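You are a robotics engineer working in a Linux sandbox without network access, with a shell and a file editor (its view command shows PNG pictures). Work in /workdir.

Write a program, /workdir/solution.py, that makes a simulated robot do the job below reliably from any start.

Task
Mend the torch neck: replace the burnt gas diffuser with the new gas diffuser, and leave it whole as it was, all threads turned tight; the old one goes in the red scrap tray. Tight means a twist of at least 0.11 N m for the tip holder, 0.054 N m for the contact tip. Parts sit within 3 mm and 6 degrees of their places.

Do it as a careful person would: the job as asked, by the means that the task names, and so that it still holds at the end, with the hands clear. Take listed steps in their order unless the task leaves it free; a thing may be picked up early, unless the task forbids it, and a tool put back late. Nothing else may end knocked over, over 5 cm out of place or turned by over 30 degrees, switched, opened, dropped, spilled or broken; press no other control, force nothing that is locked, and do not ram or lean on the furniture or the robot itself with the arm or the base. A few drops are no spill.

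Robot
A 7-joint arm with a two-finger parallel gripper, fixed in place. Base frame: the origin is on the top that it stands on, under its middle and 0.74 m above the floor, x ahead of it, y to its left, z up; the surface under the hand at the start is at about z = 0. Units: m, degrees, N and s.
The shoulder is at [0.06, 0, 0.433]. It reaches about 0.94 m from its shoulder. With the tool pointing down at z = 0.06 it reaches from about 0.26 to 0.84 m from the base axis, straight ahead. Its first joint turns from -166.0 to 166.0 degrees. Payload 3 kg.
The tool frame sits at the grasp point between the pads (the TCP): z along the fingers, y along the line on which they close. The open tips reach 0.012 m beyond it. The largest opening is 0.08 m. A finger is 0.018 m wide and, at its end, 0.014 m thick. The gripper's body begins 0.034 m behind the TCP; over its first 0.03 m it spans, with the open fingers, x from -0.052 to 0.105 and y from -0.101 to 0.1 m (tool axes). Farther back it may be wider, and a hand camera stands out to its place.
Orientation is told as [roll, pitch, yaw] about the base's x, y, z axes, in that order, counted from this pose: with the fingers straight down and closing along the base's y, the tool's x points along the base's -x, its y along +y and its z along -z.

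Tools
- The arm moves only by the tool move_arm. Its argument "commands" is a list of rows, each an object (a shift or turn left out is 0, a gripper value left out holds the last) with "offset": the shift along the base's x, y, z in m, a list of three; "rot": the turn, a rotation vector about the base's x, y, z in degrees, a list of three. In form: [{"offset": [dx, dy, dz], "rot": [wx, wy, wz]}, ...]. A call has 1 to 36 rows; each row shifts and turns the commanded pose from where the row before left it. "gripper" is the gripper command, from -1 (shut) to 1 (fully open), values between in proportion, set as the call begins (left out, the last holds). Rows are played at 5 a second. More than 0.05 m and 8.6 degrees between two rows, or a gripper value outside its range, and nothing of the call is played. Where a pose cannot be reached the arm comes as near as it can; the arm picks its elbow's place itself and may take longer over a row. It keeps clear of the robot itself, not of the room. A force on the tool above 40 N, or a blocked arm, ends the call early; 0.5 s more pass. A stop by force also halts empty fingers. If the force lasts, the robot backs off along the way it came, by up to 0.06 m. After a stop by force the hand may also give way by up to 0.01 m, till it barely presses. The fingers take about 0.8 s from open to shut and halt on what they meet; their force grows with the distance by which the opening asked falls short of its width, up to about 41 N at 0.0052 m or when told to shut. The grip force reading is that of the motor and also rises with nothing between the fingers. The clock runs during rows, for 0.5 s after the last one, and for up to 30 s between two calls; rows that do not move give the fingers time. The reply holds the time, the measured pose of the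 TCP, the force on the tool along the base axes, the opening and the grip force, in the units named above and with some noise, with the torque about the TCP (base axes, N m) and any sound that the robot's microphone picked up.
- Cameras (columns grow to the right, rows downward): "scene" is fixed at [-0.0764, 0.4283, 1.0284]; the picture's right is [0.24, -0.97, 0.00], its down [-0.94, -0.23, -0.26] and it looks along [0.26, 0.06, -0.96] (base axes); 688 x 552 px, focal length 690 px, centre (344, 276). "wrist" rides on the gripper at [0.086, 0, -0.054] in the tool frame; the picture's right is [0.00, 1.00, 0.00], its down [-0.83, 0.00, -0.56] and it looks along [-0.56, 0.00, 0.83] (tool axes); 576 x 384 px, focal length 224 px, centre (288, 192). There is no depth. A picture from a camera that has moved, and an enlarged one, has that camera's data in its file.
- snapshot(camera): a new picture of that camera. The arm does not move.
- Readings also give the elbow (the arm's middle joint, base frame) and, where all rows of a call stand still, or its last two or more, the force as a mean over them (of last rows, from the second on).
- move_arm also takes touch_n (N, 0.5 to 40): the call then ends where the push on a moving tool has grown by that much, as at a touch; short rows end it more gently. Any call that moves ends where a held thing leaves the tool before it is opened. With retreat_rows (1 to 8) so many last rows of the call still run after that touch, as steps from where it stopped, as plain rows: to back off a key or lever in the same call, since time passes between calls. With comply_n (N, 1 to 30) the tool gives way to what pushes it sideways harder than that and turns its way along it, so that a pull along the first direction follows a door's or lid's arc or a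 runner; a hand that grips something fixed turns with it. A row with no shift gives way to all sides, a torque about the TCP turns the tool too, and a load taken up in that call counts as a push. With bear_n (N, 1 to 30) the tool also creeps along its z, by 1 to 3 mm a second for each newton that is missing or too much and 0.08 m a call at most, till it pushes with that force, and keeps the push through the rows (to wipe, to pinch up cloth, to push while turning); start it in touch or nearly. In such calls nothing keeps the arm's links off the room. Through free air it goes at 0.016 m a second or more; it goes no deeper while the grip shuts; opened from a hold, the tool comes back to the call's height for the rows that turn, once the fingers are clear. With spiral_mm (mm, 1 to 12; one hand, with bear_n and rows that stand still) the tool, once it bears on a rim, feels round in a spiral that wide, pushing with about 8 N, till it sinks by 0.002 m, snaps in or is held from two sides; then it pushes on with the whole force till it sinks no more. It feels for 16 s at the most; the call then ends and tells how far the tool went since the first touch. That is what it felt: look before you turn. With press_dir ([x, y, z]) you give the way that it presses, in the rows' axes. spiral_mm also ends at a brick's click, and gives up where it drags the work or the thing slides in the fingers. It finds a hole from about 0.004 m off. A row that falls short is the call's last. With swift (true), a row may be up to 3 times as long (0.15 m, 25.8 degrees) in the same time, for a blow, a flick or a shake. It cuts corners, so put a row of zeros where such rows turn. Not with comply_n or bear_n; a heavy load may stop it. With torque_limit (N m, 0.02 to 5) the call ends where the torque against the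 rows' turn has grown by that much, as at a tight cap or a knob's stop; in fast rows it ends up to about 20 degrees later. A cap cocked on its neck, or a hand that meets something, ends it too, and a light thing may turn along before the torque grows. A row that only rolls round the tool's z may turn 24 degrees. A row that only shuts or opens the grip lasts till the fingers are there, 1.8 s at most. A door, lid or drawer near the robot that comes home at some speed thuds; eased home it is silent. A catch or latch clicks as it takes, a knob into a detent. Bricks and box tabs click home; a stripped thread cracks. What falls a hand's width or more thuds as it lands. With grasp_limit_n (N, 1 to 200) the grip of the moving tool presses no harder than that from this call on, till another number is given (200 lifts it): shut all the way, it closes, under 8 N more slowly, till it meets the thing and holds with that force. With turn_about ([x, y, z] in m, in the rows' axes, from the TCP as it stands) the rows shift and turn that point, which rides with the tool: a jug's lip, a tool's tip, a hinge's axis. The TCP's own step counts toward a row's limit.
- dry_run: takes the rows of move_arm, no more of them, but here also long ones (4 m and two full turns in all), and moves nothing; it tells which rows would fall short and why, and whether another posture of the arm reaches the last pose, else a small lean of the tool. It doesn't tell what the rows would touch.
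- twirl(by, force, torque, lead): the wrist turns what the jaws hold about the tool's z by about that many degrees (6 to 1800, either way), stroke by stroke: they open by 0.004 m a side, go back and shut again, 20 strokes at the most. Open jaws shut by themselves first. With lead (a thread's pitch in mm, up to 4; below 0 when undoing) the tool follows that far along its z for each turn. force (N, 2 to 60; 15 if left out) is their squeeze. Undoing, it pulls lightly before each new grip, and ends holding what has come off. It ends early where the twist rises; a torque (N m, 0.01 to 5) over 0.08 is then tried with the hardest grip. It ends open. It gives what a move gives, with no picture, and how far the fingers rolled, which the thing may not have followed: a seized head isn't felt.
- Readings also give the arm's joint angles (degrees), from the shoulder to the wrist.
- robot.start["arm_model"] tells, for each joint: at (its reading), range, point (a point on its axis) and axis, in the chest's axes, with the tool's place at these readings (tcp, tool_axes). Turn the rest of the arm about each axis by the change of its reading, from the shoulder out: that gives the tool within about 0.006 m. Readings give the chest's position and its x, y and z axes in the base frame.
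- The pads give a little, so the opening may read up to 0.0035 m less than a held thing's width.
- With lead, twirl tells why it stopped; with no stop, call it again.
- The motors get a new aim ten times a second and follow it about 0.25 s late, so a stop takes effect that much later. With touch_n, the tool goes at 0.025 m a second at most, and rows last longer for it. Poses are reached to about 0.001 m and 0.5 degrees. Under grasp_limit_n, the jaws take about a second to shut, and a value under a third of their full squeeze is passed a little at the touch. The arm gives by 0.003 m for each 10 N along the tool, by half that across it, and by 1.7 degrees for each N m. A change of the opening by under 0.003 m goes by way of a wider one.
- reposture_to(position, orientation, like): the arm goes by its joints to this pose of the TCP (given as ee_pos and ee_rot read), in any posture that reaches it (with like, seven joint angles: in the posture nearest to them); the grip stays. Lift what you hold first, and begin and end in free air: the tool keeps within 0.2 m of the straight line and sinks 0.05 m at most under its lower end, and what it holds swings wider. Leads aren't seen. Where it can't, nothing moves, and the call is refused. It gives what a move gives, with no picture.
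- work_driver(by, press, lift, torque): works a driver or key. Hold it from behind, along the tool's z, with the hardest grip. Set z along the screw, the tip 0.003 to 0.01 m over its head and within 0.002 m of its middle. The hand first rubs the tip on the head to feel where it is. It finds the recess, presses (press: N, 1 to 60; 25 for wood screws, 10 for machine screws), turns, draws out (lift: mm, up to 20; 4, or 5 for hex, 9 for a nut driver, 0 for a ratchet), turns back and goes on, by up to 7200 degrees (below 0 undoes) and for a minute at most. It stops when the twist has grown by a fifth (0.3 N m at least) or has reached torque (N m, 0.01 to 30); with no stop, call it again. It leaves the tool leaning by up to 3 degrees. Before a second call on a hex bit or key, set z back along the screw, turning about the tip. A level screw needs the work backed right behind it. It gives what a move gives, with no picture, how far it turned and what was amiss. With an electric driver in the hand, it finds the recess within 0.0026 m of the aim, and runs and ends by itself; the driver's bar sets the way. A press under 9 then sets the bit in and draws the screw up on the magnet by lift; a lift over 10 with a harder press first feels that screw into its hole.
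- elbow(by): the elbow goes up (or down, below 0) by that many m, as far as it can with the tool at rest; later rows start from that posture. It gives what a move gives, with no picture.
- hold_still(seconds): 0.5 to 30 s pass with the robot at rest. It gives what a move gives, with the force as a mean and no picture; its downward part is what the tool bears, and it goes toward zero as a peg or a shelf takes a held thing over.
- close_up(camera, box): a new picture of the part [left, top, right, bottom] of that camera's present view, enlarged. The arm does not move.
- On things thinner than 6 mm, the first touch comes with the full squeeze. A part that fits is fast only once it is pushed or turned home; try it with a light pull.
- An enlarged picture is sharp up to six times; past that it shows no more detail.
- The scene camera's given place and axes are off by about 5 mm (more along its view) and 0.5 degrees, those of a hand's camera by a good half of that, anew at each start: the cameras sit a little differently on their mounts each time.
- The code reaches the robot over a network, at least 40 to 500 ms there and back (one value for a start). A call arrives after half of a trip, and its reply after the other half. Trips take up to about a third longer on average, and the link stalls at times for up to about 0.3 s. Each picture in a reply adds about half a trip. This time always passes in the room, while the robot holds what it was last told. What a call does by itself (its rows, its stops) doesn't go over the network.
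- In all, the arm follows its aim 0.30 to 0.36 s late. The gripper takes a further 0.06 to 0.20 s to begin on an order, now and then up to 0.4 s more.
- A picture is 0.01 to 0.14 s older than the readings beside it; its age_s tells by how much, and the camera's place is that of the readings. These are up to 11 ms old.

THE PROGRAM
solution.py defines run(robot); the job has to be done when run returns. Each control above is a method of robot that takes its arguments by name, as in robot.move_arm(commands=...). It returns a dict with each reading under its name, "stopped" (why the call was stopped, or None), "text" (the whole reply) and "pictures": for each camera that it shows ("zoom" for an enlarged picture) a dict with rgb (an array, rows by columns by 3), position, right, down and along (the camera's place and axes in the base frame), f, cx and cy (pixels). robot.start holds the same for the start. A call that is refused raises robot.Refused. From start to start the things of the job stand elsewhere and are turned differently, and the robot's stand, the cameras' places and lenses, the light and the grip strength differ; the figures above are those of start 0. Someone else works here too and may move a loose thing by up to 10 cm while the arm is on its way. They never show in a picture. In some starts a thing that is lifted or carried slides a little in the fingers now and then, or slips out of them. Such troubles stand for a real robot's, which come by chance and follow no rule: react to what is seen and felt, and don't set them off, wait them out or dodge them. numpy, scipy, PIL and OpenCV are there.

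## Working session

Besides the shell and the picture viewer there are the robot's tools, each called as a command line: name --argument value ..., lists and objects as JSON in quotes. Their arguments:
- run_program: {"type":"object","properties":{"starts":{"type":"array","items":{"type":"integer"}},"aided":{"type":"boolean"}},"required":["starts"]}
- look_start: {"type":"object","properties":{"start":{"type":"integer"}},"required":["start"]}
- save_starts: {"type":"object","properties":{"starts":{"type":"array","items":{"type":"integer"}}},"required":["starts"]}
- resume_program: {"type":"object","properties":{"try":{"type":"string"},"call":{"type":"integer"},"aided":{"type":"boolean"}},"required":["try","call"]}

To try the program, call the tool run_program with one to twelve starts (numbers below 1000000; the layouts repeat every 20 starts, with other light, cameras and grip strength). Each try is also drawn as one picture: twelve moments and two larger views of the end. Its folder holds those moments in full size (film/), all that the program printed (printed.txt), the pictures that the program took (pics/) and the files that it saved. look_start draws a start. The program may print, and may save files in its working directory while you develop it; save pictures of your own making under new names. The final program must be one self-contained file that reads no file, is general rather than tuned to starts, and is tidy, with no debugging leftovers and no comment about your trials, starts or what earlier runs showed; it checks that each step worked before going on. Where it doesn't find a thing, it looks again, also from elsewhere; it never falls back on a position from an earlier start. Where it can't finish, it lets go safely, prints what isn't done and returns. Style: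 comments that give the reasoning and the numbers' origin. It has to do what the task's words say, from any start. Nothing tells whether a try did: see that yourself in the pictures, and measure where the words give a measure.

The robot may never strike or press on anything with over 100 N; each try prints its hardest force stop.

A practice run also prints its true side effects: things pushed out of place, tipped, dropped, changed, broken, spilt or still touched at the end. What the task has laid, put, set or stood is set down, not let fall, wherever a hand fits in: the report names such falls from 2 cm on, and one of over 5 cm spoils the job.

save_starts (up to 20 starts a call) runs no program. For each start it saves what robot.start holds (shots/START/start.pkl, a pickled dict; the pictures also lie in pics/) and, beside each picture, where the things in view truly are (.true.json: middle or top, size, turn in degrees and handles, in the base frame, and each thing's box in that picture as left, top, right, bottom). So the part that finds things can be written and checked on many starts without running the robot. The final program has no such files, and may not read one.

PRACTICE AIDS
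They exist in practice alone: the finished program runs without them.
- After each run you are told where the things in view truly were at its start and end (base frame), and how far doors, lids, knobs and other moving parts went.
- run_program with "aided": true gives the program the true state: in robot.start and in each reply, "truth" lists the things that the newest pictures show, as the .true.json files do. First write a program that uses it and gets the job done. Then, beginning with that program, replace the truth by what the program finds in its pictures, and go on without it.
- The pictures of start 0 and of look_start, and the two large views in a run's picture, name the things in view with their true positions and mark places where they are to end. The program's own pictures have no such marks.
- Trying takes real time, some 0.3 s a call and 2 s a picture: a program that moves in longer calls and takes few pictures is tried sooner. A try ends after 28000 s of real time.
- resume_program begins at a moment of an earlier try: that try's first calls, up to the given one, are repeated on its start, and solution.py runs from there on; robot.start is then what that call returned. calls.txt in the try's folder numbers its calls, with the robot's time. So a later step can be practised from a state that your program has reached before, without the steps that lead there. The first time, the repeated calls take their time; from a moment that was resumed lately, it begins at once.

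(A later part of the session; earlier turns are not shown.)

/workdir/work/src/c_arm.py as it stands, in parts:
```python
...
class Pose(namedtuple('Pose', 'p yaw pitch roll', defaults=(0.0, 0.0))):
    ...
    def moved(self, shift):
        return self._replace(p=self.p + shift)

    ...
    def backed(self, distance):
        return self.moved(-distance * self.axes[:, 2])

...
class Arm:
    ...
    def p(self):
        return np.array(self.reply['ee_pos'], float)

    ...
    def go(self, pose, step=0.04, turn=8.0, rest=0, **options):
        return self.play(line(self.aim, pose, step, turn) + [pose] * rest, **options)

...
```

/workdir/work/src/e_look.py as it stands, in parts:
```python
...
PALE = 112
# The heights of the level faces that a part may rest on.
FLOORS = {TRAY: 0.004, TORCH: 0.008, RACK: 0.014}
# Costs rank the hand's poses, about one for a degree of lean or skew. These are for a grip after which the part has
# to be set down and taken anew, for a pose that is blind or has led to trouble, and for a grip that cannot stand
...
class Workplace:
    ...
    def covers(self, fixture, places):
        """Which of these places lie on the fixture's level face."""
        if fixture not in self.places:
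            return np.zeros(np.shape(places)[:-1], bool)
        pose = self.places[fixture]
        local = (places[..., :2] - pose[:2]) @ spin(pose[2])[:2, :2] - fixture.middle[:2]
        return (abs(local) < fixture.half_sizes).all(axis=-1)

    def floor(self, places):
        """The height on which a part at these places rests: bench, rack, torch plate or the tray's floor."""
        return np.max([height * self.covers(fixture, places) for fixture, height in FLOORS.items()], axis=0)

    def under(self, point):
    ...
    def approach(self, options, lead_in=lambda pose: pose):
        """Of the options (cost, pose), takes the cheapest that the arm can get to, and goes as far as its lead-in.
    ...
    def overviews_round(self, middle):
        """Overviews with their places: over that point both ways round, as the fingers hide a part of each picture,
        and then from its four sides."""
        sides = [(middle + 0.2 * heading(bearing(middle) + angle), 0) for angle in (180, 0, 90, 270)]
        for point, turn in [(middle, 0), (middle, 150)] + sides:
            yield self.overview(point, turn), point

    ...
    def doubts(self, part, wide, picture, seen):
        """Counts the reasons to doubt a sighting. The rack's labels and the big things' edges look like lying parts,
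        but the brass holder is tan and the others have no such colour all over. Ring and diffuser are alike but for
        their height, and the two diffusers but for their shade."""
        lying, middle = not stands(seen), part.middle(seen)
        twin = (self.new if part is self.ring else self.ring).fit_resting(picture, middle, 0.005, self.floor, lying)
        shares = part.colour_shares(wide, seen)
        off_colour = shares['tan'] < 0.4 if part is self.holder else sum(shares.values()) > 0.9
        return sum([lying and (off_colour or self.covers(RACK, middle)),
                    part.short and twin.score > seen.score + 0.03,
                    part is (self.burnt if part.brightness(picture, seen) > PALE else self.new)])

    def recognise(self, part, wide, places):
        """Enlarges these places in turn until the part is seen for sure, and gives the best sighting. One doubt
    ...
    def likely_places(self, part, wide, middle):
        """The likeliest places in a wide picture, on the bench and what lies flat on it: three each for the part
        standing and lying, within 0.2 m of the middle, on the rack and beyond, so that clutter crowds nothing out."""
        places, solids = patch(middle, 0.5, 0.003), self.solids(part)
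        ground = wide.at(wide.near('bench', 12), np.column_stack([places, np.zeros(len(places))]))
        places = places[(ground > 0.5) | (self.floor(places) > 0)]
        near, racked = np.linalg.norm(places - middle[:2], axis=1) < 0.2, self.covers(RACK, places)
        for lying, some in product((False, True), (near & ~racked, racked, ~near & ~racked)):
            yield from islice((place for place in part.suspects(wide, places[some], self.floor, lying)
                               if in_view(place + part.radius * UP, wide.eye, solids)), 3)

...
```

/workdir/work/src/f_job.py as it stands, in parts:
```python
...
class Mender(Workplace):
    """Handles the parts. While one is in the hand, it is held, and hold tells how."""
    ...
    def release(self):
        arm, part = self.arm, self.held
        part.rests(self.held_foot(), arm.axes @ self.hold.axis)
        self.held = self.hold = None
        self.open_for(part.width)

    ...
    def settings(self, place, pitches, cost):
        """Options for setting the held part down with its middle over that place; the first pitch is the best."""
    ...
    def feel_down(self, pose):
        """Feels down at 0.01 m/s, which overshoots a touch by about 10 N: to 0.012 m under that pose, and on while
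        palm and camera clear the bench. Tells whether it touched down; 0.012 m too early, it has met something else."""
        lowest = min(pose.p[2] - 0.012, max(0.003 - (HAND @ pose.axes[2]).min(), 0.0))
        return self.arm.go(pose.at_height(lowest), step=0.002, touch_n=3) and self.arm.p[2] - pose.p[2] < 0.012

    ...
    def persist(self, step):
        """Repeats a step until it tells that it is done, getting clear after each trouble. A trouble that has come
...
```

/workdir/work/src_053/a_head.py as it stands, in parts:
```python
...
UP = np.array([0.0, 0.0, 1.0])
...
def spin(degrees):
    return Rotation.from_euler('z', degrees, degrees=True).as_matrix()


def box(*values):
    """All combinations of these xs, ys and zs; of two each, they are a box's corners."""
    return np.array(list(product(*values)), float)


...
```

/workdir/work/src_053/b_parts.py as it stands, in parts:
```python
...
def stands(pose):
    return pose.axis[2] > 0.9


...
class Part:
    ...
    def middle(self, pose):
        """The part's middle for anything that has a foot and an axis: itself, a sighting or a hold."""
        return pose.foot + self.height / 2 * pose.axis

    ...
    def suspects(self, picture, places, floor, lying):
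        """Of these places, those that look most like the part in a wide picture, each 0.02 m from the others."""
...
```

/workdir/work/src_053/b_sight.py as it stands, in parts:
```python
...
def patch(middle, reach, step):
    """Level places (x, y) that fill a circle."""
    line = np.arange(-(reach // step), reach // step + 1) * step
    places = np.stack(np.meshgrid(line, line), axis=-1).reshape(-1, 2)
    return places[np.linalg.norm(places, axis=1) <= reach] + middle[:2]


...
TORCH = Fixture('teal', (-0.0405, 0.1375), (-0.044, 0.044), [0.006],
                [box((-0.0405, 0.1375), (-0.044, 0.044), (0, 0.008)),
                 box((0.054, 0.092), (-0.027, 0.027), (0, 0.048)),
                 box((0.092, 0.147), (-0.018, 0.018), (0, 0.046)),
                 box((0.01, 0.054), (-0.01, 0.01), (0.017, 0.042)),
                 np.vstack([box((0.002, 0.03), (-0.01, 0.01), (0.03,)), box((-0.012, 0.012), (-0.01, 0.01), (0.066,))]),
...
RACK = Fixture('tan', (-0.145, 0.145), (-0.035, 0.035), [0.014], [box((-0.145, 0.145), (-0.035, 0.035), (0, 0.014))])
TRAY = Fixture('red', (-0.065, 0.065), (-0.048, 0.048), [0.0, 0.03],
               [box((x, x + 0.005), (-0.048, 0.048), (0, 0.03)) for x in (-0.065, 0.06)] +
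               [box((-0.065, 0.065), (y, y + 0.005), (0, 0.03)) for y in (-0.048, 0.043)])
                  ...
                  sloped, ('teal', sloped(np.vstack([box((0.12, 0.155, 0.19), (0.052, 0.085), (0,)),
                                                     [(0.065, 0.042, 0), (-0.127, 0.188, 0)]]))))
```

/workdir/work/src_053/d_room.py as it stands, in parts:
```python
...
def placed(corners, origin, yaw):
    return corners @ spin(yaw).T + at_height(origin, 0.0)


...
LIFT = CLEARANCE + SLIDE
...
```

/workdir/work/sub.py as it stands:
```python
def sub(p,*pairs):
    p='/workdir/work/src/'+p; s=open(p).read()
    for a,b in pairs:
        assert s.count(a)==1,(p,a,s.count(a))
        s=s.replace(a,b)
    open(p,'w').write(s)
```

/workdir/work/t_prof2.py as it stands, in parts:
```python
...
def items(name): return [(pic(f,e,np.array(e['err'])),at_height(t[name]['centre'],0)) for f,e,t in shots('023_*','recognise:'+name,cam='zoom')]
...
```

View /workdir/work/clamp_a.png

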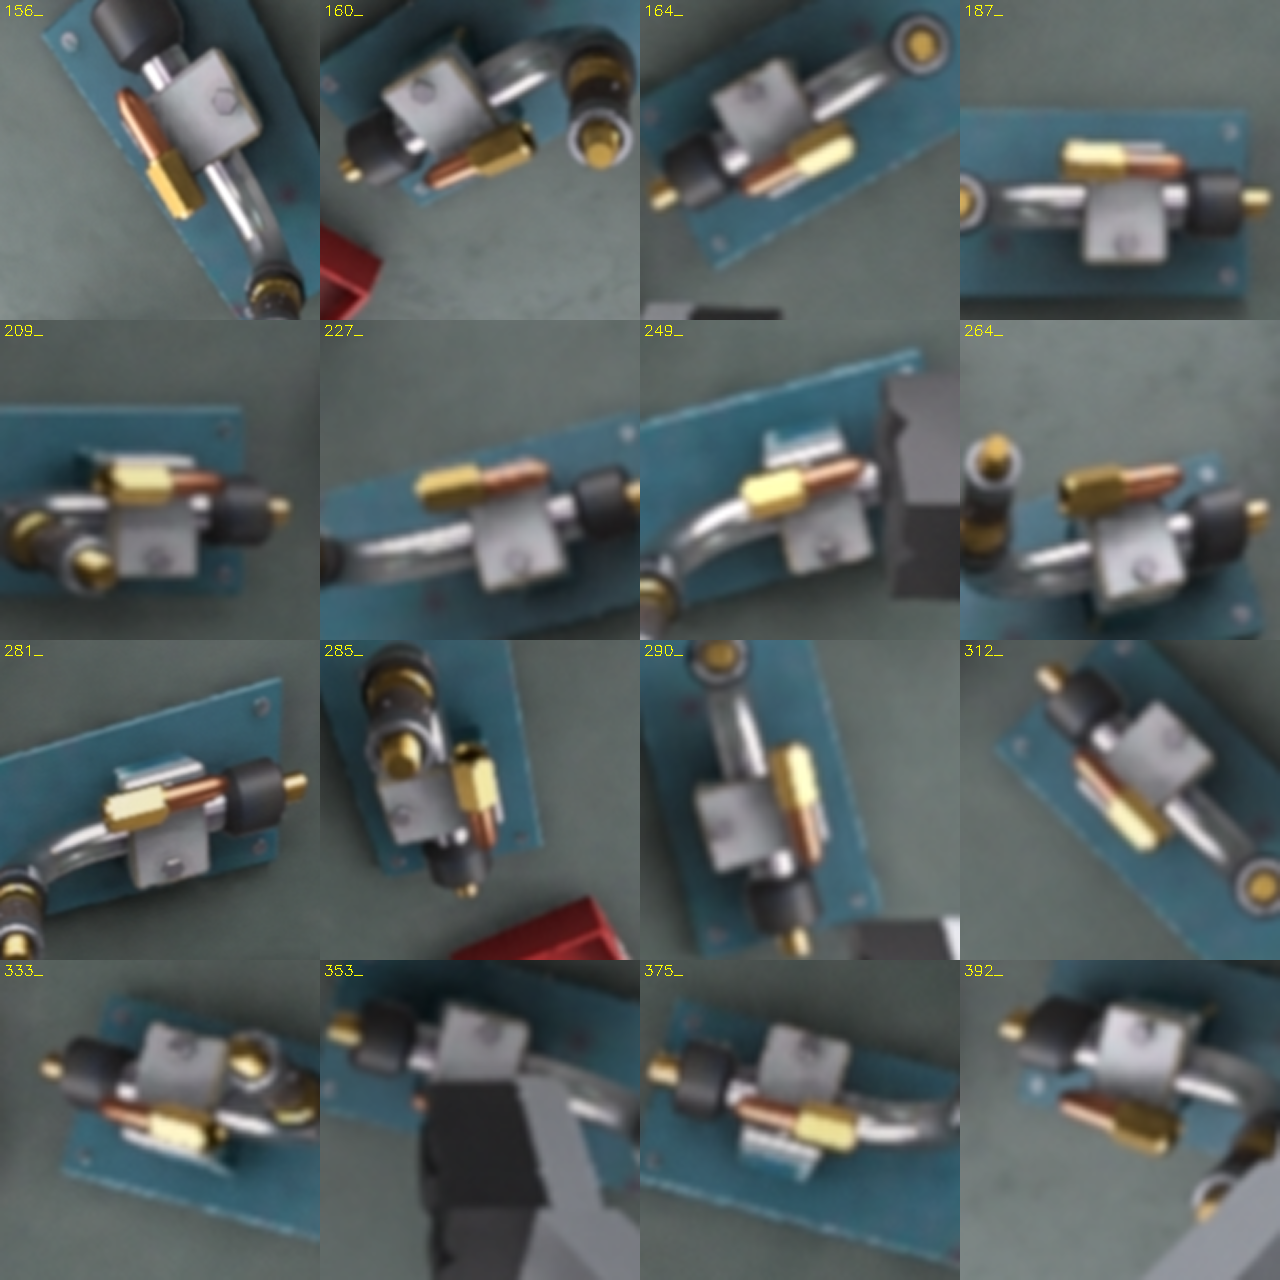

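```bash
cd /workdir/work && cp -r src src_066 && grep -n "FLOORS\|covers(\|half_sizes\|\.floor" src/*.py | cut -c1-190; cat src/z_dev.py; cat src/z_probe.py
```

```text
src/b_sight.py:130:        self.half_sizes = np.ptp([xs, ys], axis=1) / 2
src/e_look.py:16:FLOORS = {TRAY: 0.004, TORCH: 0.008, RACK: 0.014}
src/e_look.py:45:    def covers(self, fixture, places):
src/e_look.py:51:        return (abs(local) < fixture.half_sizes).all(axis=-1)
src/e_look.py:55:        return np.max([height * self.covers(fixture, places) for fixture, height in FLOORS.items()], axis=0)
src/e_look.py:58:        return at_height(point, self.floor(point))
src/e_look.py:67:        return self.covers(TRAY, part.middle(part))
src/e_look.py:275:        twin = (self.new if part is self.ring else self.ring).fit_resting(picture, middle, 0.005, self.floor, lying)
src/e_look.py:278:        return sum([lying and (off_colour or self.covers(RACK, middle)),
src/e_look.py:289:                seen = part.fit_resting(picture, place, 0.012 + lying * part.height / 10, self.floor, lying)
src/e_look.py:292:                    leaning = part.fit_leaning(picture, seen, self.floor)
src/e_look.py:306:        places = places[(ground > 0.5) | (self.floor(places) > 0)]
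src/e_look.py:307:        near, racked = np.linalg.norm(places - middle[:2], axis=1) < 0.2, self.covers(RACK, places)
src/e_look.py:309:            yield from islice((place for place in part.suspects(wide, places[some], self.floor, lying)
src/f_job.py:95:        floor, highest = self.floor(middle), part.foot[2] + part.height - 0.006 if stands(part) else middle[2]
src/f_job.py:96:        return 0.0015 + np.array([floor] + [height for height in FLOORS.values() if floor < height < highest - 0.001])


import json, functools, time
np.set_printoptions(precision=4,suppress=True,linewidth=200)
LOG=[]; NAMES={'nozzle':'gas nozzle','tip holder':'tip holder','spatter ring':'spatter ring','burnt diffuser':'burnt gas diffuser','new diffuser':'new gas diffuser'}
HALF={'nozzle':.0485,'tip holder':.013,'spatter ring':.0045,'burnt diffuser':.008,'new diffuser':.008}
OUT=open('trace.txt','w'); DROPS=[]; JOINTS=open('joints.txt','w')
def say(*a): print(*a,file=OUT,flush=True)
class Spy:
    def __init__(s,r): s._r=r; s.start=r.start; s.Refused=r.Refused; s.T={}; s.last=r.start; s.job=None; s.tag=''; s.n=0; s.inhand=None; s.carried={}; s.note(r.start)
    def note(s,r):
        j=s.job
        for t in r.get('truth',[]):
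            o=s.T.get(t['name']); k='centre' if 'centre' in t else 'top'
            if o and k in o and np.linalg.norm(np.subtract(o[k],t[k]))>.008 and np.linalg.norm(np.subtract(t[k],s.last['ee_pos']))>.06 and not (j and j.held and t['name'] in (NAMES[j.held.name],'contact tip')): say('   MOVED',t['name'],o[k],t[k],t.get('tilt'),s.last['time_s'])
            s.T[t['name']]=t
        if j and j.held and NAMES[j.held.name] in [t['name'] for t in r.get('truth',[])] and 'ee_pos' in r:
            t=s.T[NAMES[j.held.name]]; A=Rotation.from_euler('xyz',r['ee_rot'],degrees=True).as_matrix()@TOOL_DOWN
            d=((np.array(t['centre'])-r['ee_pos'])@A-j.hold.foot-j.hold.axis*HALF[j.held.name])*1000
            if (s.inhand is None and np.abs(d).max()>1.8) or (s.inhand is not None and np.abs(d-s.inhand).max()>1.8): say('     inhand' if s.inhand is None else '   SLID',j.held.name,d.round(1),'tilt',t['tilt'],'w',r['grip_width'],r['time_s']); s.inhand=d
            if s.inhand is None: s.inhand=d
        elif not (j and j.held): s.inhand=None
    def drop(s,k):
        j=s.job; rows=k['commands']
        if not (j.held and len(k)==1 and np.linalg.norm(np.sum([r['offset'] for r in rows],axis=0)[:2])>.06): return None
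        key=(j.held.name,s.tag.split(':')[0]); plan=[d for d in DROPS if d[:2]==key]
        if not plan: return None
        DROPS.remove(plan[0]); w=np.cumsum([np.linalg.norm(r['offset'][:2]) for r in rows]); i=int(np.argmax(w>=w[-1]*plan[0][2]))
        if i: s._r.move_arm(commands=rows[:i])
        s._r.move_arm(commands=rows[i:i+3],gripper=float((j.held.width+.012)/.04-1))
        r=dict(s._r.move_arm(commands=[{}],gripper=-1.0)); r['stopped']='the held thing left the tool'; say('   FORCED DROP',key,r['ee_pos'])
        return r
    def __getattr__(s,n):
        def f(**k):
            s.n+=1
            try: r=(s.drop(k) if n=='move_arm' and DROPS else None) or getattr(s._r,n)(**k)
            except s.Refused as e: say('  REFUSED',n,e); raise
            if 'ee_pos' in r: s.last=r
            if 'joint angles' in r: print(r['ee_pos'],r['ee_rot'],r['joint angles'],file=JOINTS,flush=True)
            s.note(r)
            if n=='elbow': say('     elbow',r['joint angles'])
            elif r['stopped'] or 'out of reach' in r['text'] or 'heard' in r or 'fall short' in r['text'] or 'spiral_mm' in k:
                say('    !',s.n,n,{a:b for a,b in k.items() if a not in('commands','like')},r.get('time_s'),r.get('ee_pos'),r.get('ee_rot'),'F',r.get('force'),'Tz',r.get('ft_torque',[0]*3)[2],'w',r.get('grip_width'),(r['stopped'] or '')[:70],r.get('heard',''),[l[:230] for l in r['text'].split('\n') if 'short' in l or 'spiral' in l])
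            if r.get('pictures'):
                j=s.job
                LOG.append(dict(tag=s.tag,kind=n,p=s.last['ee_pos'],rot=s.last['ee_rot'],w=s.last['grip_width'],err=j.camera_error.tolist(),places={f.colour:p.tolist() for f,p in j.places.items()},hold=j.hold and [x.tolist() for x in j.hold],parts={p.name:[p.foot.tolist(),p.axis.tolist()] for p in j.parts if p.known},truth=list(s.T.values()))); json.dump(LOG,open('log.json','w'))
            return r
        return f
def traced(cls,name,after=None,quiet=False):
    inner=getattr(cls,name)
    @functools.wraps(inner)
    def f(self,*a,**k):
        spy=self.robot; part=a[0] if a and isinstance(a[0],Part) else self.held; old=spy.tag
        spy.tag=name+(':'+part.name if part else '')
        if not quiet: say(f"[{spy.n} t={spy.last['time_s']} pic{len(LOG)}]",spy.tag)
        try: r=inner(self,*a,**k)
        except (Trouble,Failure) as e: say('   TROUBLE in',name,e,SC); SC.clear(); raise
        finally: spy.tag=old
        if after: after(self,part,r)
        return r
    setattr(cls,name,f)
def seen(self,part,r):
    t=self.robot.T.get(NAMES[part.name])
    e=None if not part.known or t is None else ((part.foot+part.axis*HALF[part.name]-t['centre'])*1000).round(1)
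    say('     seen',part.name,r,part.foot,'' if part.axis[2]>.99 else part.axis,'err',e,' '.join(SC),'' if t is None or (r and t['tilt']<3) else (t['centre'],t['tilt'])); SC.clear()
def laid(self,part,r):
    T=self.robot.T; SC.clear()
    say('     camera',self.camera_error*1000,self.places[TORCH],sorted(f.colour for f in self.places),T.get('gas nozzle',{}).get('centre'))
SC=[]
_fit=Part.fit_resting
def fit_(self,p,m,reach,floor,lying=False):
    r=_fit(self,p,m,reach,floor,lying); SC.append(('tw' if reach==.005 else 'L' if lying else 'S')+f'{r.score*100:.0f}'); return r
Part.fit_resting=fit_
_dbt=Workplace.doubts
def dbt_(self,part,w,p,seen):
    r=_dbt(self,part,w,p,seen); SC.append(f'b{part.brightness(p,seen):.0f}'+'?'*int(r)); return r
Workplace.doubts=dbt_
_held=Part.fit_held
def held_(self,p,tcp,A,hold):
    r=_held(self,p,tcp,A,hold); h=Hold((r.foot-tcp)@A,r.axis@A)
    say(f'     hold {r.score:.2f} slide {1000*(hold.foot@hold.axis-h.foot@h.axis):.1f} swing {h.lean-hold.lean:.0f}'); return r
Part.fit_held=held_
_match=Part.match
def match_(self,p,f,a,blur):
    r=_match(self,p,f,a,blur)
    if blur==2.0 and len(f)>100: SC.append(f'{r.max():.2f}')
    return r
Part.match=match_
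for n in 'straighten find_torch shove take_from_bench park scrap take_from_torch unscrew thread_on screw_on tighten_tip'.split(): traced(Mender,n)
traced(Mender,'check_hold',quiet=True); traced(Mender,'search',seen); traced(Mender,'look_closely',seen,True); traced(Mender,'look_at_torch',seen,True); traced(Mender,'calibrate',laid)
_grip=Mender.grip
def grip_(self,part):
    if part is not self.holder or part.foot[2]<.07: say('     grip',self.arm.reply['ee_pos'],self.arm.reply['ee_rot'])
    try: _grip(self,part)
    except Trouble: say('     width',self.arm.width); raise
Mender.grip=grip_
_init=Mender.__init__
def init_(self,robot): _init(self,robot); robot.job=self
Mender.__init__=init_
_run=run
def run(robot):
    if 'plan_drops' in globals(): DROPS.extend(plan_drops(robot))
    _run(Spy(robot))


_screw=Mender.screw
def screw_(self,*a,**k):
    r=_screw(self,*a,**k); self.last_yaw=self.arm.aim.yaw; return r
Mender.screw=screw_
def measure(self):
    arm=self.arm; robot=self.robot
    def truth():
        T={t['name']:t['yaw'] for t in robot.snapshot(camera='wrist')['truth'] if 'yaw' in t}
        return T.get('tip holder',np.nan),T.get('contact tip',np.nan)
    def torque(n=10): return np.mean([robot.hold_still(seconds=.5)['ft_torque'][2] for _ in range(n)])
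    def sweep(name,n,step,zero):
        out=[]; h0,c0=truth(); y0=arm.aim.yaw
        for i in range(n):
            arm.go(arm.aim._replace(yaw=arm.aim.yaw+step),turn=2); t0=arm.reply['ft_torque'][2]-zero; t=torque(5)-zero
            h,c=truth(); out.append(f"{arm.aim.yaw-y0:.0f}:h{wrap(h-h0):.0f},t{wrap(c-h-c0+h0):.0f}:{t0*100:.0f}/{t*100:.1f}")
        print(name,' '.join(out))
    yaw=self.last_yaw
    arm.open(.03)
    self.approach([(0,Pose(at_height(self.torch,.22),yaw))])
    print('start',truth())
    if int(robot.start['ee_pos'][0]*1e4)%2:
        arm.go(Pose(at_height(self.torch,.151),yaw),step=.005,rest=1); z=torque(); arm.shut(); print('w',arm.width,truth(),round(z,3))
        sweep('holder on',7,-2,z)
    else:
        arm.go(Pose(at_height(self.torch,.167),yaw),step=.005,rest=1); z=torque(); arm.shut(); print('w',arm.width,truth(),round(z,3))
        sweep('tip off',7,2,z)
        arm.open(.03)
        arm.go(Pose(at_height(self.torch,.167),yaw))
        arm.go(Pose(at_height(self.torch,.151),yaw),step=.005,rest=1); z=torque(); arm.shut(); print('w',arm.width,truth(),round(z,3))
        sweep('holder off',7,2,z)
    arm.open(.03); arm.shift(.05)
    return True
_steps=Mender.steps
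Mender.steps=lambda self:_steps(self)[:-1]+[('measure',partial(measure,self))]
```

```bash
cd /workdir/work && cat > e6.py <<'E'
from sub import sub
sub('b_sight.py',
("""        self.half_sizes = np.ptp([xs, ys], axis=1) / 2
""",""),
("(-0.027, 0.027), (0, 0.048)),","(-0.027, 0.027), (0, 0.046)),"),
("""[(0.065, 0.042, 0), (-0.127, 0.188, 0)]]))))
""","""[(0.065, 0.042, 0), (-0.127, 0.188, 0)]]))))

# The boxes on whose level tops a part may rest, each with the thing that it belongs to and two opposite corners.
Slab = namedtuple('Slab', 'fixture low high')
SLABS = TRAY_FLOOR, PLATE, BOARD, CLAMP = [
    Slab(fixture, corners.min(axis=0), corners.max(axis=0))
    for fixture, corners in ((TRAY, box((-0.065, 0.065), (-0.048, 0.048), (0, 0.004))), (TORCH, TORCH.bodies[0]),
                             (RACK, RACK.bodies[0]), (TORCH, TORCH.bodies[1]))]
"""))
sub('e_look.py',
("""# The heights of the level faces that a part may rest on.
FLOORS = {TRAY: 0.004, TORCH: 0.008, RACK: 0.014}
""",""),
('''    def covers(self, fixture, places):
        """Which of these places lie on the fixture's level face."""
        if fixture not in self.places:
            return np.zeros(np.shape(places)[:-1], bool)
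        pose = self.places[fixture]
        local = (places[..., :2] - pose[:2]) @ spin(pose[2])[:2, :2] - fixture.middle[:2]
        return (abs(local) < fixture.half_sizes).all(axis=-1)
''','''    def covers(self, slab, places):
        """Which of these places lie over the slab."""
        if slab.fixture not in self.places:
            return np.zeros(np.shape(places)[:-1], bool)
        pose = self.places[slab.fixture]
        local = (places[..., :2] - pose[:2]) @ spin(pose[2])[:2, :2]
        return ((slab.low[:2] < local) & (local < slab.high[:2])).all(axis=-1)
'''),
('''        """The height on which a part at these places rests: bench, rack, torch plate or the tray's floor."""
        return np.max([height * self.covers(fixture, places) for fixture, height in FLOORS.items()], axis=0)
''','''        """The height on which a part at these places rests: the bench's, or a slab's."""
        return np.max([slab.high[2] * self.covers(slab, places) for slab in SLABS], axis=0)
'''),
("self.covers(TRAY, part.middle(part))","self.covers(TRAY_FLOOR, part.middle(part))"),
("self.covers(RACK, middle)","self.covers(BOARD, middle)"),
('''        """The likeliest places in a wide picture, on the bench and what lies flat on it: three each for the part
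        standing and lying, within 0.2 m of the middle, on the rack and beyond, so that clutter crowds nothing out."""
''','''        """The likeliest places in a wide picture, on the bench and the slabs. So that clutter crowds nothing out, there
        are three each for the part standing and lying: within 0.2 m of the middle, beyond, on rack and on clamp."""
'''),
('''        near, racked = np.linalg.norm(places - middle[:2], axis=1) < 0.2, self.covers(RACK, places)
        for lying, some in product((False, True), (near & ~racked, racked, ~near & ~racked)):
''','''        racked, clamped = self.covers(BOARD, places), self.covers(CLAMP, places)
        near, low = np.linalg.norm(places - middle[:2], axis=1) < 0.2, ~racked & ~clamped
        for lying, some in product((False, True), (near & low, racked, ~near & low, clamped)):
'''))
sub('f_job.py',
("[height for height in FLOORS.values() if floor < height < highest - 0.001])","[slab.high[2] for slab in SLABS if floor < slab.high[2] < highest - 0.001])"))
E
python e6.py
cat > src/z_clamp.py <<'E'


def run(robot):
    spy=Spy(robot); J=Mender(spy)
    J.persist(J.survey)
    J.nozzle.known=False
    place=placed(np.array([[.073,0,.046]]),J.places[TORCH],J.places[TORCH][2])[0]
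    best={}
    for wide,point in J.overviews_round(J.torch):
        for part in J.parts[:4]:
            places=patch(place,.05,.003); places=places[J.covers(CLAMP,places)]
            for ly in (False,True):
                for pl in islice(part.suspects(wide,places,J.floor,ly),2):
                    SC.clear(); s=J.recognise(part,wide,[pl]); say(part.name,ly,round(s.score,2),SC)
                    raw=max(int(x[1:]) for x in SC if x[0] in 'SL')
                    best.setdefault(part.name,[]).append((round(s.score,2),raw,'S' if stands(s) else 'L'))
    print({k:(len(v),sorted(v)[::-1][:3]) for k,v in best.items()})
E
./build.sh dev clamp
```

```text
1897 /workdir/solution.py
```

run_program --starts '[0,2,7,9,24,45]' --aided true

```text
start 0: the program ran to its end; ended at 98 s after 111 calls; force stops 0; side effects: none; picture: runs/067_start0/film.png
truly, at the start (base frame, m): new gas diffuser middle [0.211, 0.432, 0.022], turned -36.0 degrees; contact tip middle [0.19, 0.55, 0.161], turned -90.0 degrees; gas nozzle middle [0.19, 0.55, 0.133], turned -90.0 degrees; red scrap tray top [0.075, 0.715, 0.004], turned -106.0 degrees
truly, at the end (base frame, m): new gas diffuser middle [0.211, 0.432, 0.022], turned -36.0 degrees; contact tip middle [0.19, 0.55, 0.161], turned -90.0 degrees; gas nozzle middle [0.19, 0.55, 0.133], turned -90.0 degrees; red scrap tray top [0.075, 0.715, 0.004], turned -106.0 degrees; leaflet middle [0.498, 0.609, 0.133], turned -70.0 degrees
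{'nozzle': (11, [(np.float64(0.55), 55, 'L'), (np.float64(0.54), 54, 'L'), (np.float64(0.25), 45, 'L')]), 'tip holder': (18, [(0.0, 42, 'S'), (0.0, 42, 'S'), (0.0, 41, 'S')]), 'spatter ring': (21, [(np.float64(0.27), 47, 'L'), (np.float64(0.26), 46, 'L'), (np.float64(0.26), 46, 'L')]), 'burnt diffuser': (16, [(np.float64(0.09), 49, 'L'), (np.float64(0.08), 48, 'L'), (np.float64(0.07), 47, 'L')])}

start 2: the program ran to its end; ended at 106 s after 107 calls; force stops 0; side effects: none; picture: runs/067_start2/film.png
truly, at the start (base frame, m): new gas diffuser middle [0.817, 0.187, 0.022], turned -7.0 degrees; gas nozzle middle [0.55, 0.19, 0.133], turned 0.0 degrees; red scrap tray top [0.38, 0.278, 0.004], turned 39.0 degrees
truly, at the end (base frame, m): new gas diffuser middle [0.817, 0.187, 0.022], turned -7.0 degrees; contact tip middle [0.55, 0.19, 0.161], turned 0.0 degrees; gas nozzle middle [0.55, 0.19, 0.133], turned 0.0 degrees; red scrap tray top [0.38, 0.278, 0.004], turned 39.0 degrees
{'nozzle': (11, [(np.float64(0.51), 51, 'L'), (np.float64(0.49), 49, 'L'), (np.float64(0.49), 49, 'L')]), 'tip holder': (16, [(0.0, 42, 'S'), (0.0, 41, 'S'), (0.0, 40, 'S')]), 'spatter ring': (18, [(np.float64(0.48), 48, 'L'), (np.float64(0.48), 48, 'L'), (np.float64(0.27), 47, 'L')]), 'burnt diffuser': (17, [(np.float64(0.27), 47, 'L'), (np.float64(0.07), 47, 'L'), (0.0, 45, 'S')])}

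start 7: the program ran to its end; ended at 130 s after 109 calls; force stops 0; side effects: none; picture: runs/067_start7/film.png
truly, at the start (base frame, m): new gas diffuser middle [0.311, 0.308, 0.008], turned -133.0 degrees; contact tip middle [0.24, 0.5, 0.161], turned -90.0 degrees; gas nozzle middle [0.24, 0.5, 0.133], turned -90.0 degrees; red scrap tray top [0.198, 0.765, 0.004], turned -73.0 degrees; leaflet middle [0.459, 0.561, 0.133], turned -96.0 degrees
truly, at the end (base frame, m): new gas diffuser middle [0.311, 0.308, 0.008], turned -133.0 degrees; contact tip middle [0.24, 0.5, 0.161], turned -90.0 degrees; gas nozzle middle [0.24, 0.5, 0.133], turned -90.0 degrees; red scrap tray top [0.198, 0.765, 0.004], turned -73.0 degrees; leaflet middle [0.459, 0.561, 0.133], turned -96.0 degrees
{'nozzle': (9, [(np.float64(0.56), 56, 'L'), (np.float64(0.55), 55, 'L'), (np.float64(0.48), 48, 'L')]), 'tip holder': (15, [(0.0, 42, 'S'), (0.0, 41, 'S'), (0.0, 41, 'S')]), 'spatter ring': (21, [(np.float64(0.29), 49, 'L'), (np.float64(0.27), 47, 'L'), (np.float64(0.27), 47, 'L')]), 'burnt diffuser': (19, [(np.float64(0.09), 49, 'L'), (np.float64(0.09), 49, 'L'), (np.float64(0.09), 49, 'L')])}

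start 9: the program ran to its end; ended at 109 s after 110 calls; force stops 0; side effects: none; picture: runs/067_start9/film.png
truly, at the start (base frame, m): new gas diffuser middle [0.103, -0.236, 0.008], turned -95.0 degrees; contact tip middle [0.5, -0.24, 0.161], turned 180.0 degrees; gas nozzle middle [0.5, -0.24, 0.133], turned 180.0 degrees; red scrap tray top [0.755, -0.219, 0.004], turned -170.0 degrees
truly, at the end (base frame, m): new gas diffuser middle [0.103, -0.236, 0.008], turned -95.0 degrees; contact tip middle [0.5, -0.24, 0.161], turned 180.0 degrees; gas nozzle middle [0.5, -0.24, 0.133], turned 180.0 degrees; red scrap tray top [0.755, -0.219, 0.004], turned -170.0 degrees; leaflet middle [0.607, -0.527, 0.133], turned 162.0 degrees
{'nozzle': (9, [(np.float64(0.54), 54, 'L'), (np.float64(0.53), 53, 'L'), (np.float64(0.48), 48, 'L')]), 'tip holder': (18, [(0.0, 42, 'S'), (0.0, 42, 'S'), (0.0, 41, 'S')]), 'spatter ring': (21, [(np.float64(0.28), 48, 'L'), (np.float64(0.27), 47, 'L'), (np.float64(0.27), 47, 'L')]), 'burnt diffuser': (18, [(np.float64(0.1), 50, 'L'), (np.float64(0.09), 49, 'L'), (np.float64(0.09), 49, 'L')])}

start 24: the program ran to its end; ended at 119 s after 109 calls; force stops 0; side effects: none; picture: runs/067_start24/film.png
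truly, at the start (base frame, m): new gas diffuser middle [0.184, 0.366, 0.008], turned -53.0 degrees; contact tip middle [0.24, 0.5, 0.161], turned -90.0 degrees; gas nozzle middle [0.24, 0.5, 0.133], turned -90.0 degrees; red scrap tray top [0.138, 0.629, 0.004], turned -97.0 degrees; scrap tray middle [0.138, 0.629, 0.015], turned -97.0 degrees
truly, at the end (base frame, m): new gas diffuser middle [0.184, 0.366, 0.008], turned -53.0 degrees; contact tip middle [0.24, 0.5, 0.161], turned -90.0 degrees; gas nozzle middle [0.24, 0.5, 0.133], turned -90.0 degrees; red scrap tray top [0.138, 0.629, 0.004], turned -97.0 degrees; leaflet middle [0.566, 0.553, 0.133], turned -72.0 degrees
{'nozzle': (10, [(np.float64(0.54), 54, 'L'), (np.float64(0.53), 53, 'L'), (np.float64(0.47), 47, 'L')]), 'tip holder': (17, [(0.0, 42, 'S'), (0.0, 42, 'S'), (0.0, 42, 'S')]), 'spatter ring': (20, [(np.float64(0.29), 49, 'L'), (np.float64(0.28), 48, 'L'), (np.float64(0.27), 47, 'L')]), 'burnt diffuser': (17, [(np.float64(0.11), 51, 'L'), (np.float64(0.1), 50, 'L'), (np.float64(0.09), 49, 'L')])}

start 45: the program ran to its end; ended at 91 s after 112 calls; force stops 0; side effects: none; picture: runs/067_start45/film.png
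truly, at the start (base frame, m): new gas diffuser middle [0.347, 0.147, 0.008], turned -20.0 degrees; contact tip middle [0.24, 0.4, 0.161], turned -90.0 degrees; gas nozzle middle [0.24, 0.4, 0.133], turned -90.0 degrees; red scrap tray top [0.15, 0.565, 0.004], turned -119.0 degrees; scrap tray middle [0.15, 0.565, 0.015], turned -119.0 degrees; leaflet middle [0.448, 0.533, 0.133], turned -94.0 degrees
truly, at the end (base frame, m): new gas diffuser middle [0.347, 0.147, 0.008], turned -20.0 degrees; contact tip middle [0.24, 0.4, 0.161], turned -90.0 degrees; gas nozzle middle [0.24, 0.4, 0.133], turned -90.0 degrees; red scrap tray top [0.15, 0.565, 0.004], turned -119.0 degrees; leaflet middle [0.448, 0.533, 0.133], turned -94.0 degrees
{'nozzle': (12, [(np.float64(0.59), 59, 'L'), (np.float64(0.53), 53, 'L'), (np.float64(0.47), 47, 'L')]), 'tip holder': (16, [(0.0, 44, 'S'), (0.0, 42, 'S'), (0.0, 41, 'S')]), 'spatter ring': (21, [(np.float64(0.49), 49, 'L'), (np.float64(0.47), 47, 'L'), (np.float64(0.46), 46, 'L')]), 'burnt diffuser': (18, [(np.float64(0.09), 49, 'L'), (np.float64(0.08), 48, 'L'), (np.float64(0.07), 47, 'L')])}
```

```bash
cd /workdir/work && cat > e7.py <<'E'
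from sub import sub
sub('e_look.py',
("lying and (off_colour or self.covers(BOARD, middle))","lying and (off_colour or self.covers(BOARD, middle) or self.covers(CLAMP, middle))"),
('''        """Counts the reasons to doubt a sighting. The rack's labels and the big things' edges look like lying parts,
        but the brass holder is tan and the others have no such colour all over. Ring and diffuser are alike but for
        their height, and the two diffusers but for their shade."""
''','''        """Counts the reasons to doubt a sighting. The rack's labels, the clamp and the big things' edges look like
        lying parts, but the brass holder is tan and the others have no such colour all over. Ring and diffuser are
        alike but for their height, and the two diffusers but for their shade."""
'''))
E
python e7.py
cat > src/z_clamp.py <<'E'


def onto_clamp(J,rng,lying):
    part,arm=J.held,J.arm
    place=placed(np.array([[.072+rng.uniform(-.005,.005),rng.uniform(-.014,.014),.046]]),J.places[TORCH],J.places[TORCH][2])[0]
    pitches=np.array([70,60,-60,-70]) if lying else [0]
    opts=[(c+rng.uniform(0,10),p) for c,p in J.settings(place,pitches,0)]
    pose=J.approach(opts,lambda p:p.moved(LIFT*UP))
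    J.feel_down(pose); J.release(); arm.go(arm.aim.backed(.04),step=.01); part.known=False
    J.robot.hold_still(seconds=2); J.robot.snapshot(camera='wrist')
    t=J.robot.T[NAMES[part.name]]; J.log.append(f"{part.name} put {t['centre'][2]:.3f}/{t['tilt']:.0f}"); say('   PUT',t['centre'],t['tilt'])
    return True
def run(robot):
    import io,contextlib
    spy=Spy(robot); J=Mender(spy); rng=np.random.default_rng(); out='all recovered'; J.log=[]
    with contextlib.redirect_stdout(io.StringIO()) as text:
        try:
            J.persist(J.survey); J.persist(partial(J.search,J.new))
            J.persist(partial(J.bring,J.nozzle,J.park))
            for part,lying in ((J.holder,1),(J.holder,1),(J.ring,0),(J.new,0),(J.burnt,1)):
                J.persist(partial(J.bring,part,partial(onto_clamp,J,rng,lying)))
                J.persist(partial(J.bring,part,J.park))
                while not stands(part): J.persist(partial(J.bring,part,J.park))
                J.log.append('ok')
        except Failure as f: out=f"LOST {f}"
    print(J.log,out,dict(Counter(l[14:60] for l in text.getvalue().split('\n') if l)))
E
./build.sh dev clamp
```

```text
1906 /workdir/solution.py
```

run_program --starts '[227,0,2,9,24,45]' --aided true

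```text
start 227: the program ran to its end; ended at 770 s after 620 calls; force stops 0; side effects: none; picture: runs/068_start227/film.png
truly, at the start (base frame, m): new gas diffuser middle [0.311, 0.308, 0.008], turned -133.0 degrees; gas nozzle middle [0.24, 0.5, 0.133], turned -90.0 degrees; red scrap tray top [0.198, 0.765, 0.004], turned -73.0 degrees
truly, at the end (base frame, m): new gas diffuser middle [0.341, 0.242, 0.008], turned -31.0 degrees; spatter ring middle [0.102, 0.641, 0.005], turned -109.0 degrees; tip holder middle [0.14, 0.362, 0.013], turned 92.0 degrees; contact tip middle [0.14, 0.362, 0.036], turned 92.0 degrees; gas nozzle middle [0.079, 0.5, 0.049], turned -90.0 degrees; burnt gas diffuser middle [-0.018, 0.38, 0.008], turned 33.0 degrees; red scrap tray top [0.198, 0.765, 0.004], turned -73.0 degrees; scrap tray middle [0.198, 0.765, 0.015], turned -73.0 degrees
['tip holder put 0.054/95', 'ok', 'tip holder put 0.054/97', 'ok', 'spatter ring put 0.050/0', 'ok', 'new diffuser put 0.053/0', 'ok', 'burnt diffuser put 0.055/90', 'ok'] all recovered {'it slipped out of the fingers.': 1}

start 0: the program ran to its end; ended at 454 s after 383 calls; force stops 0; side effects: none; picture: runs/068_start0/film.png
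truly, at the start (base frame, m): new gas diffuser middle [0.211, 0.432, 0.022], turned -36.0 degrees; contact tip middle [0.19, 0.55, 0.161], turned -90.0 degrees; gas nozzle middle [0.19, 0.55, 0.133], turned -90.0 degrees; red scrap tray top [0.075, 0.715, 0.004], turned -106.0 degrees
truly, at the end (base frame, m): new gas diffuser middle [0.211, 0.432, 0.022], turned -36.0 degrees; spatter ring middle [0.19, 0.55, 0.121], turned -90.0 degrees; tip holder middle [0.178, 0.624, 0.056], turned 52.0 degrees; contact tip middle [0.159, 0.635, 0.05], turned 52.0 degrees; gas nozzle middle [0.03, 0.55, 0.049], turned -90.0 degrees; burnt gas diffuser middle [0.19, 0.55, 0.108], turned -90.0 degrees; red scrap tray top [0.075, 0.715, 0.004], turned -106.0 degrees; leaflet middle [0.498, 0.609, 0.133], turned -70.0 degrees; scrap tray middle [0.075, 0.715, 0.015], turned -106.0 degrees
['tip holder put 0.056/107'] LOST the tip holder is not where it was {'the tip holder is not where it was.': 4}

start 2: the program ran to its end; ended at 639 s after 529 calls; force stops 0; side effects: none; picture: runs/068_start2/film.png
truly, at the start (base frame, m): new gas diffuser middle [0.817, 0.187, 0.022], turned -7.0 degrees; gas nozzle middle [0.55, 0.19, 0.133], turned 0.0 degrees; red scrap tray top [0.38, 0.278, 0.004], turned 39.0 degrees
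truly, at the end (base frame, m): new gas diffuser middle [0.817, 0.187, 0.022], turned -7.0 degrees; spatter ring middle [0.55, 0.19, 0.121], turned 0.0 degrees; tip holder middle [0.487, 0.269, 0.009], turned 69.0 degrees; contact tip middle [0.47, 0.253, 0.007], turned 69.0 degrees; gas nozzle middle [0.55, 0.03, 0.049], turned 0.0 degrees; burnt gas diffuser middle [0.55, 0.19, 0.108], turned 0.0 degrees; red scrap tray top [0.38, 0.278, 0.004], turned 39.0 degrees; scrap tray middle [0.38, 0.278, 0.015], turned 39.0 degrees; leaflet middle [0.558, 0.486, 0.133], turned 1.0 degrees
['tip holder put 0.054/95'] LOST the tip holder is not to be got back {'the tip holder is not where it was.': 3}

start 9: the program ran to its end; ended at 602 s after 462 calls; force stops 2, the hardest at 40 N; side effects: none; picture: runs/068_start9/film.png
truly, at the start (base frame, m): new gas diffuser middle [0.103, -0.236, 0.008], turned -95.0 degrees; contact tip middle [0.5, -0.24, 0.161], turned 180.0 degrees; gas nozzle middle [0.5, -0.24, 0.133], turned 180.0 degrees; red scrap tray top [0.755, -0.219, 0.004], turned -170.0 degrees
truly, at the end (base frame, m): new gas diffuser middle [0.103, -0.236, 0.008], turned -95.0 degrees; spatter ring middle [0.5, -0.24, 0.121], turned 180.0 degrees; tip holder middle [0.564, -0.235, 0.054], turned -158.0 degrees; contact tip middle [0.572, -0.256, 0.052], turned -158.0 degrees; gas nozzle middle [0.5, -0.082, 0.049], turned -180.0 degrees; burnt gas diffuser middle [0.5, -0.24, 0.108], turned 180.0 degrees; red scrap tray top [0.755, -0.219, 0.004], turned -170.0 degrees; leaflet middle [0.607, -0.527, 0.133], turned 162.0 degrees; scrap tray middle [0.755, -0.219, 0.015], turned -170.0 degrees
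['tip holder put 0.054/96', 'ok', 'tip holder put 0.054/95'] LOST the tip holder is not where it was {'the nozzle has slid in the fingers.': 1, 'the tip holder is not where it was.': 4}

start 24: the program ran to its end; ended at 943 s after 637 calls; force stops 1, the hardest at 40 N; side effects: none; picture: runs/068_start24/film.png
truly, at the start (base frame, m): new gas diffuser middle [0.184, 0.366, 0.008], turned -53.0 degrees; contact tip middle [0.24, 0.5, 0.161], turned -90.0 degrees; gas nozzle middle [0.24, 0.5, 0.133], turned -90.0 degrees; red scrap tray top [0.138, 0.629, 0.004], turned -97.0 degrees; scrap tray middle [0.138, 0.629, 0.015], turned -97.0 degrees
truly, at the end (base frame, m): new gas diffuser middle [-0.04, 0.621, 0.008], turned -95.0 degrees; spatter ring middle [0.34, 0.282, 0.005], turned 154.0 degrees; tip holder middle [0.383, 0.425, 0.013], turned -180.0 degrees; contact tip middle [0.383, 0.425, 0.036], turned -180.0 degrees; gas nozzle middle [0.08, 0.478, 0.049], turned -150.0 degrees; burnt gas diffuser middle [0.462, 0.198, 0.008], turned 63.0 degrees; red scrap tray top [0.138, 0.629, 0.004], turned -97.0 degrees; leaflet middle [0.572, 0.554, 0.133], turned -73.0 degrees
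['tip holder put 0.054/95', 'ok', 'tip holder put 0.054/95', 'ok', 'spatter ring put 0.050/0', 'ok', 'new diffuser put 0.053/0', 'ok', 'burnt diffuser put 0.055/90', 'ok'] all recovered {'it slipped out of the fingers.': 1, 'the burnt diffuser is not where it was.': 1, 'the burnt diffuser needs another grip.': 1}

start 45: the program ran to its end; ended at 721 s after 556 calls; force stops 0; side effects: none; picture: runs/068_start45/film.png
truly, at the start (base frame, m): new gas diffuser middle [0.347, 0.147, 0.008], turned -20.0 degrees; contact tip middle [0.24, 0.4, 0.161], turned -90.0 degrees; gas nozzle middle [0.24, 0.4, 0.133], turned -90.0 degrees; red scrap tray top [0.15, 0.565, 0.004], turned -119.0 degrees; scrap tray middle [0.15, 0.565, 0.015], turned -119.0 degrees; leaflet middle [0.448, 0.533, 0.133], turned -94.0 degrees
truly, at the end (base frame, m): new gas diffuser middle [0.358, 0.202, 0.008], turned 20.0 degrees; spatter ring middle [0.52, 0.143, 0.005], turned -129.0 degrees; tip holder middle [0.002, 0.546, 0.013], turned -95.0 degrees; contact tip middle [0.002, 0.546, 0.036], turned -95.0 degrees; gas nozzle middle [0.082, 0.402, 0.049], turned -90.0 degrees; burnt gas diffuser middle [-0.021, 0.364, 0.008], turned 147.0 degrees; red scrap tray top [0.149, 0.572, 0.004], turned -119.0 degrees; scrap tray middle [0.149, 0.572, 0.015], turned -119.0 degrees
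['tip holder put 0.054/96', 'ok', 'tip holder put 0.016/107', 'ok', 'spatter ring put 0.050/0', 'ok', 'new diffuser put 0.053/0', 'ok', 'burnt diffuser put 0.055/90', 'ok'] all recovered {'the tip holder is not where it was.': 1, 'the tip holder needs another grip.': 1, 'the burnt diffuser is not where it was.': 1}
```

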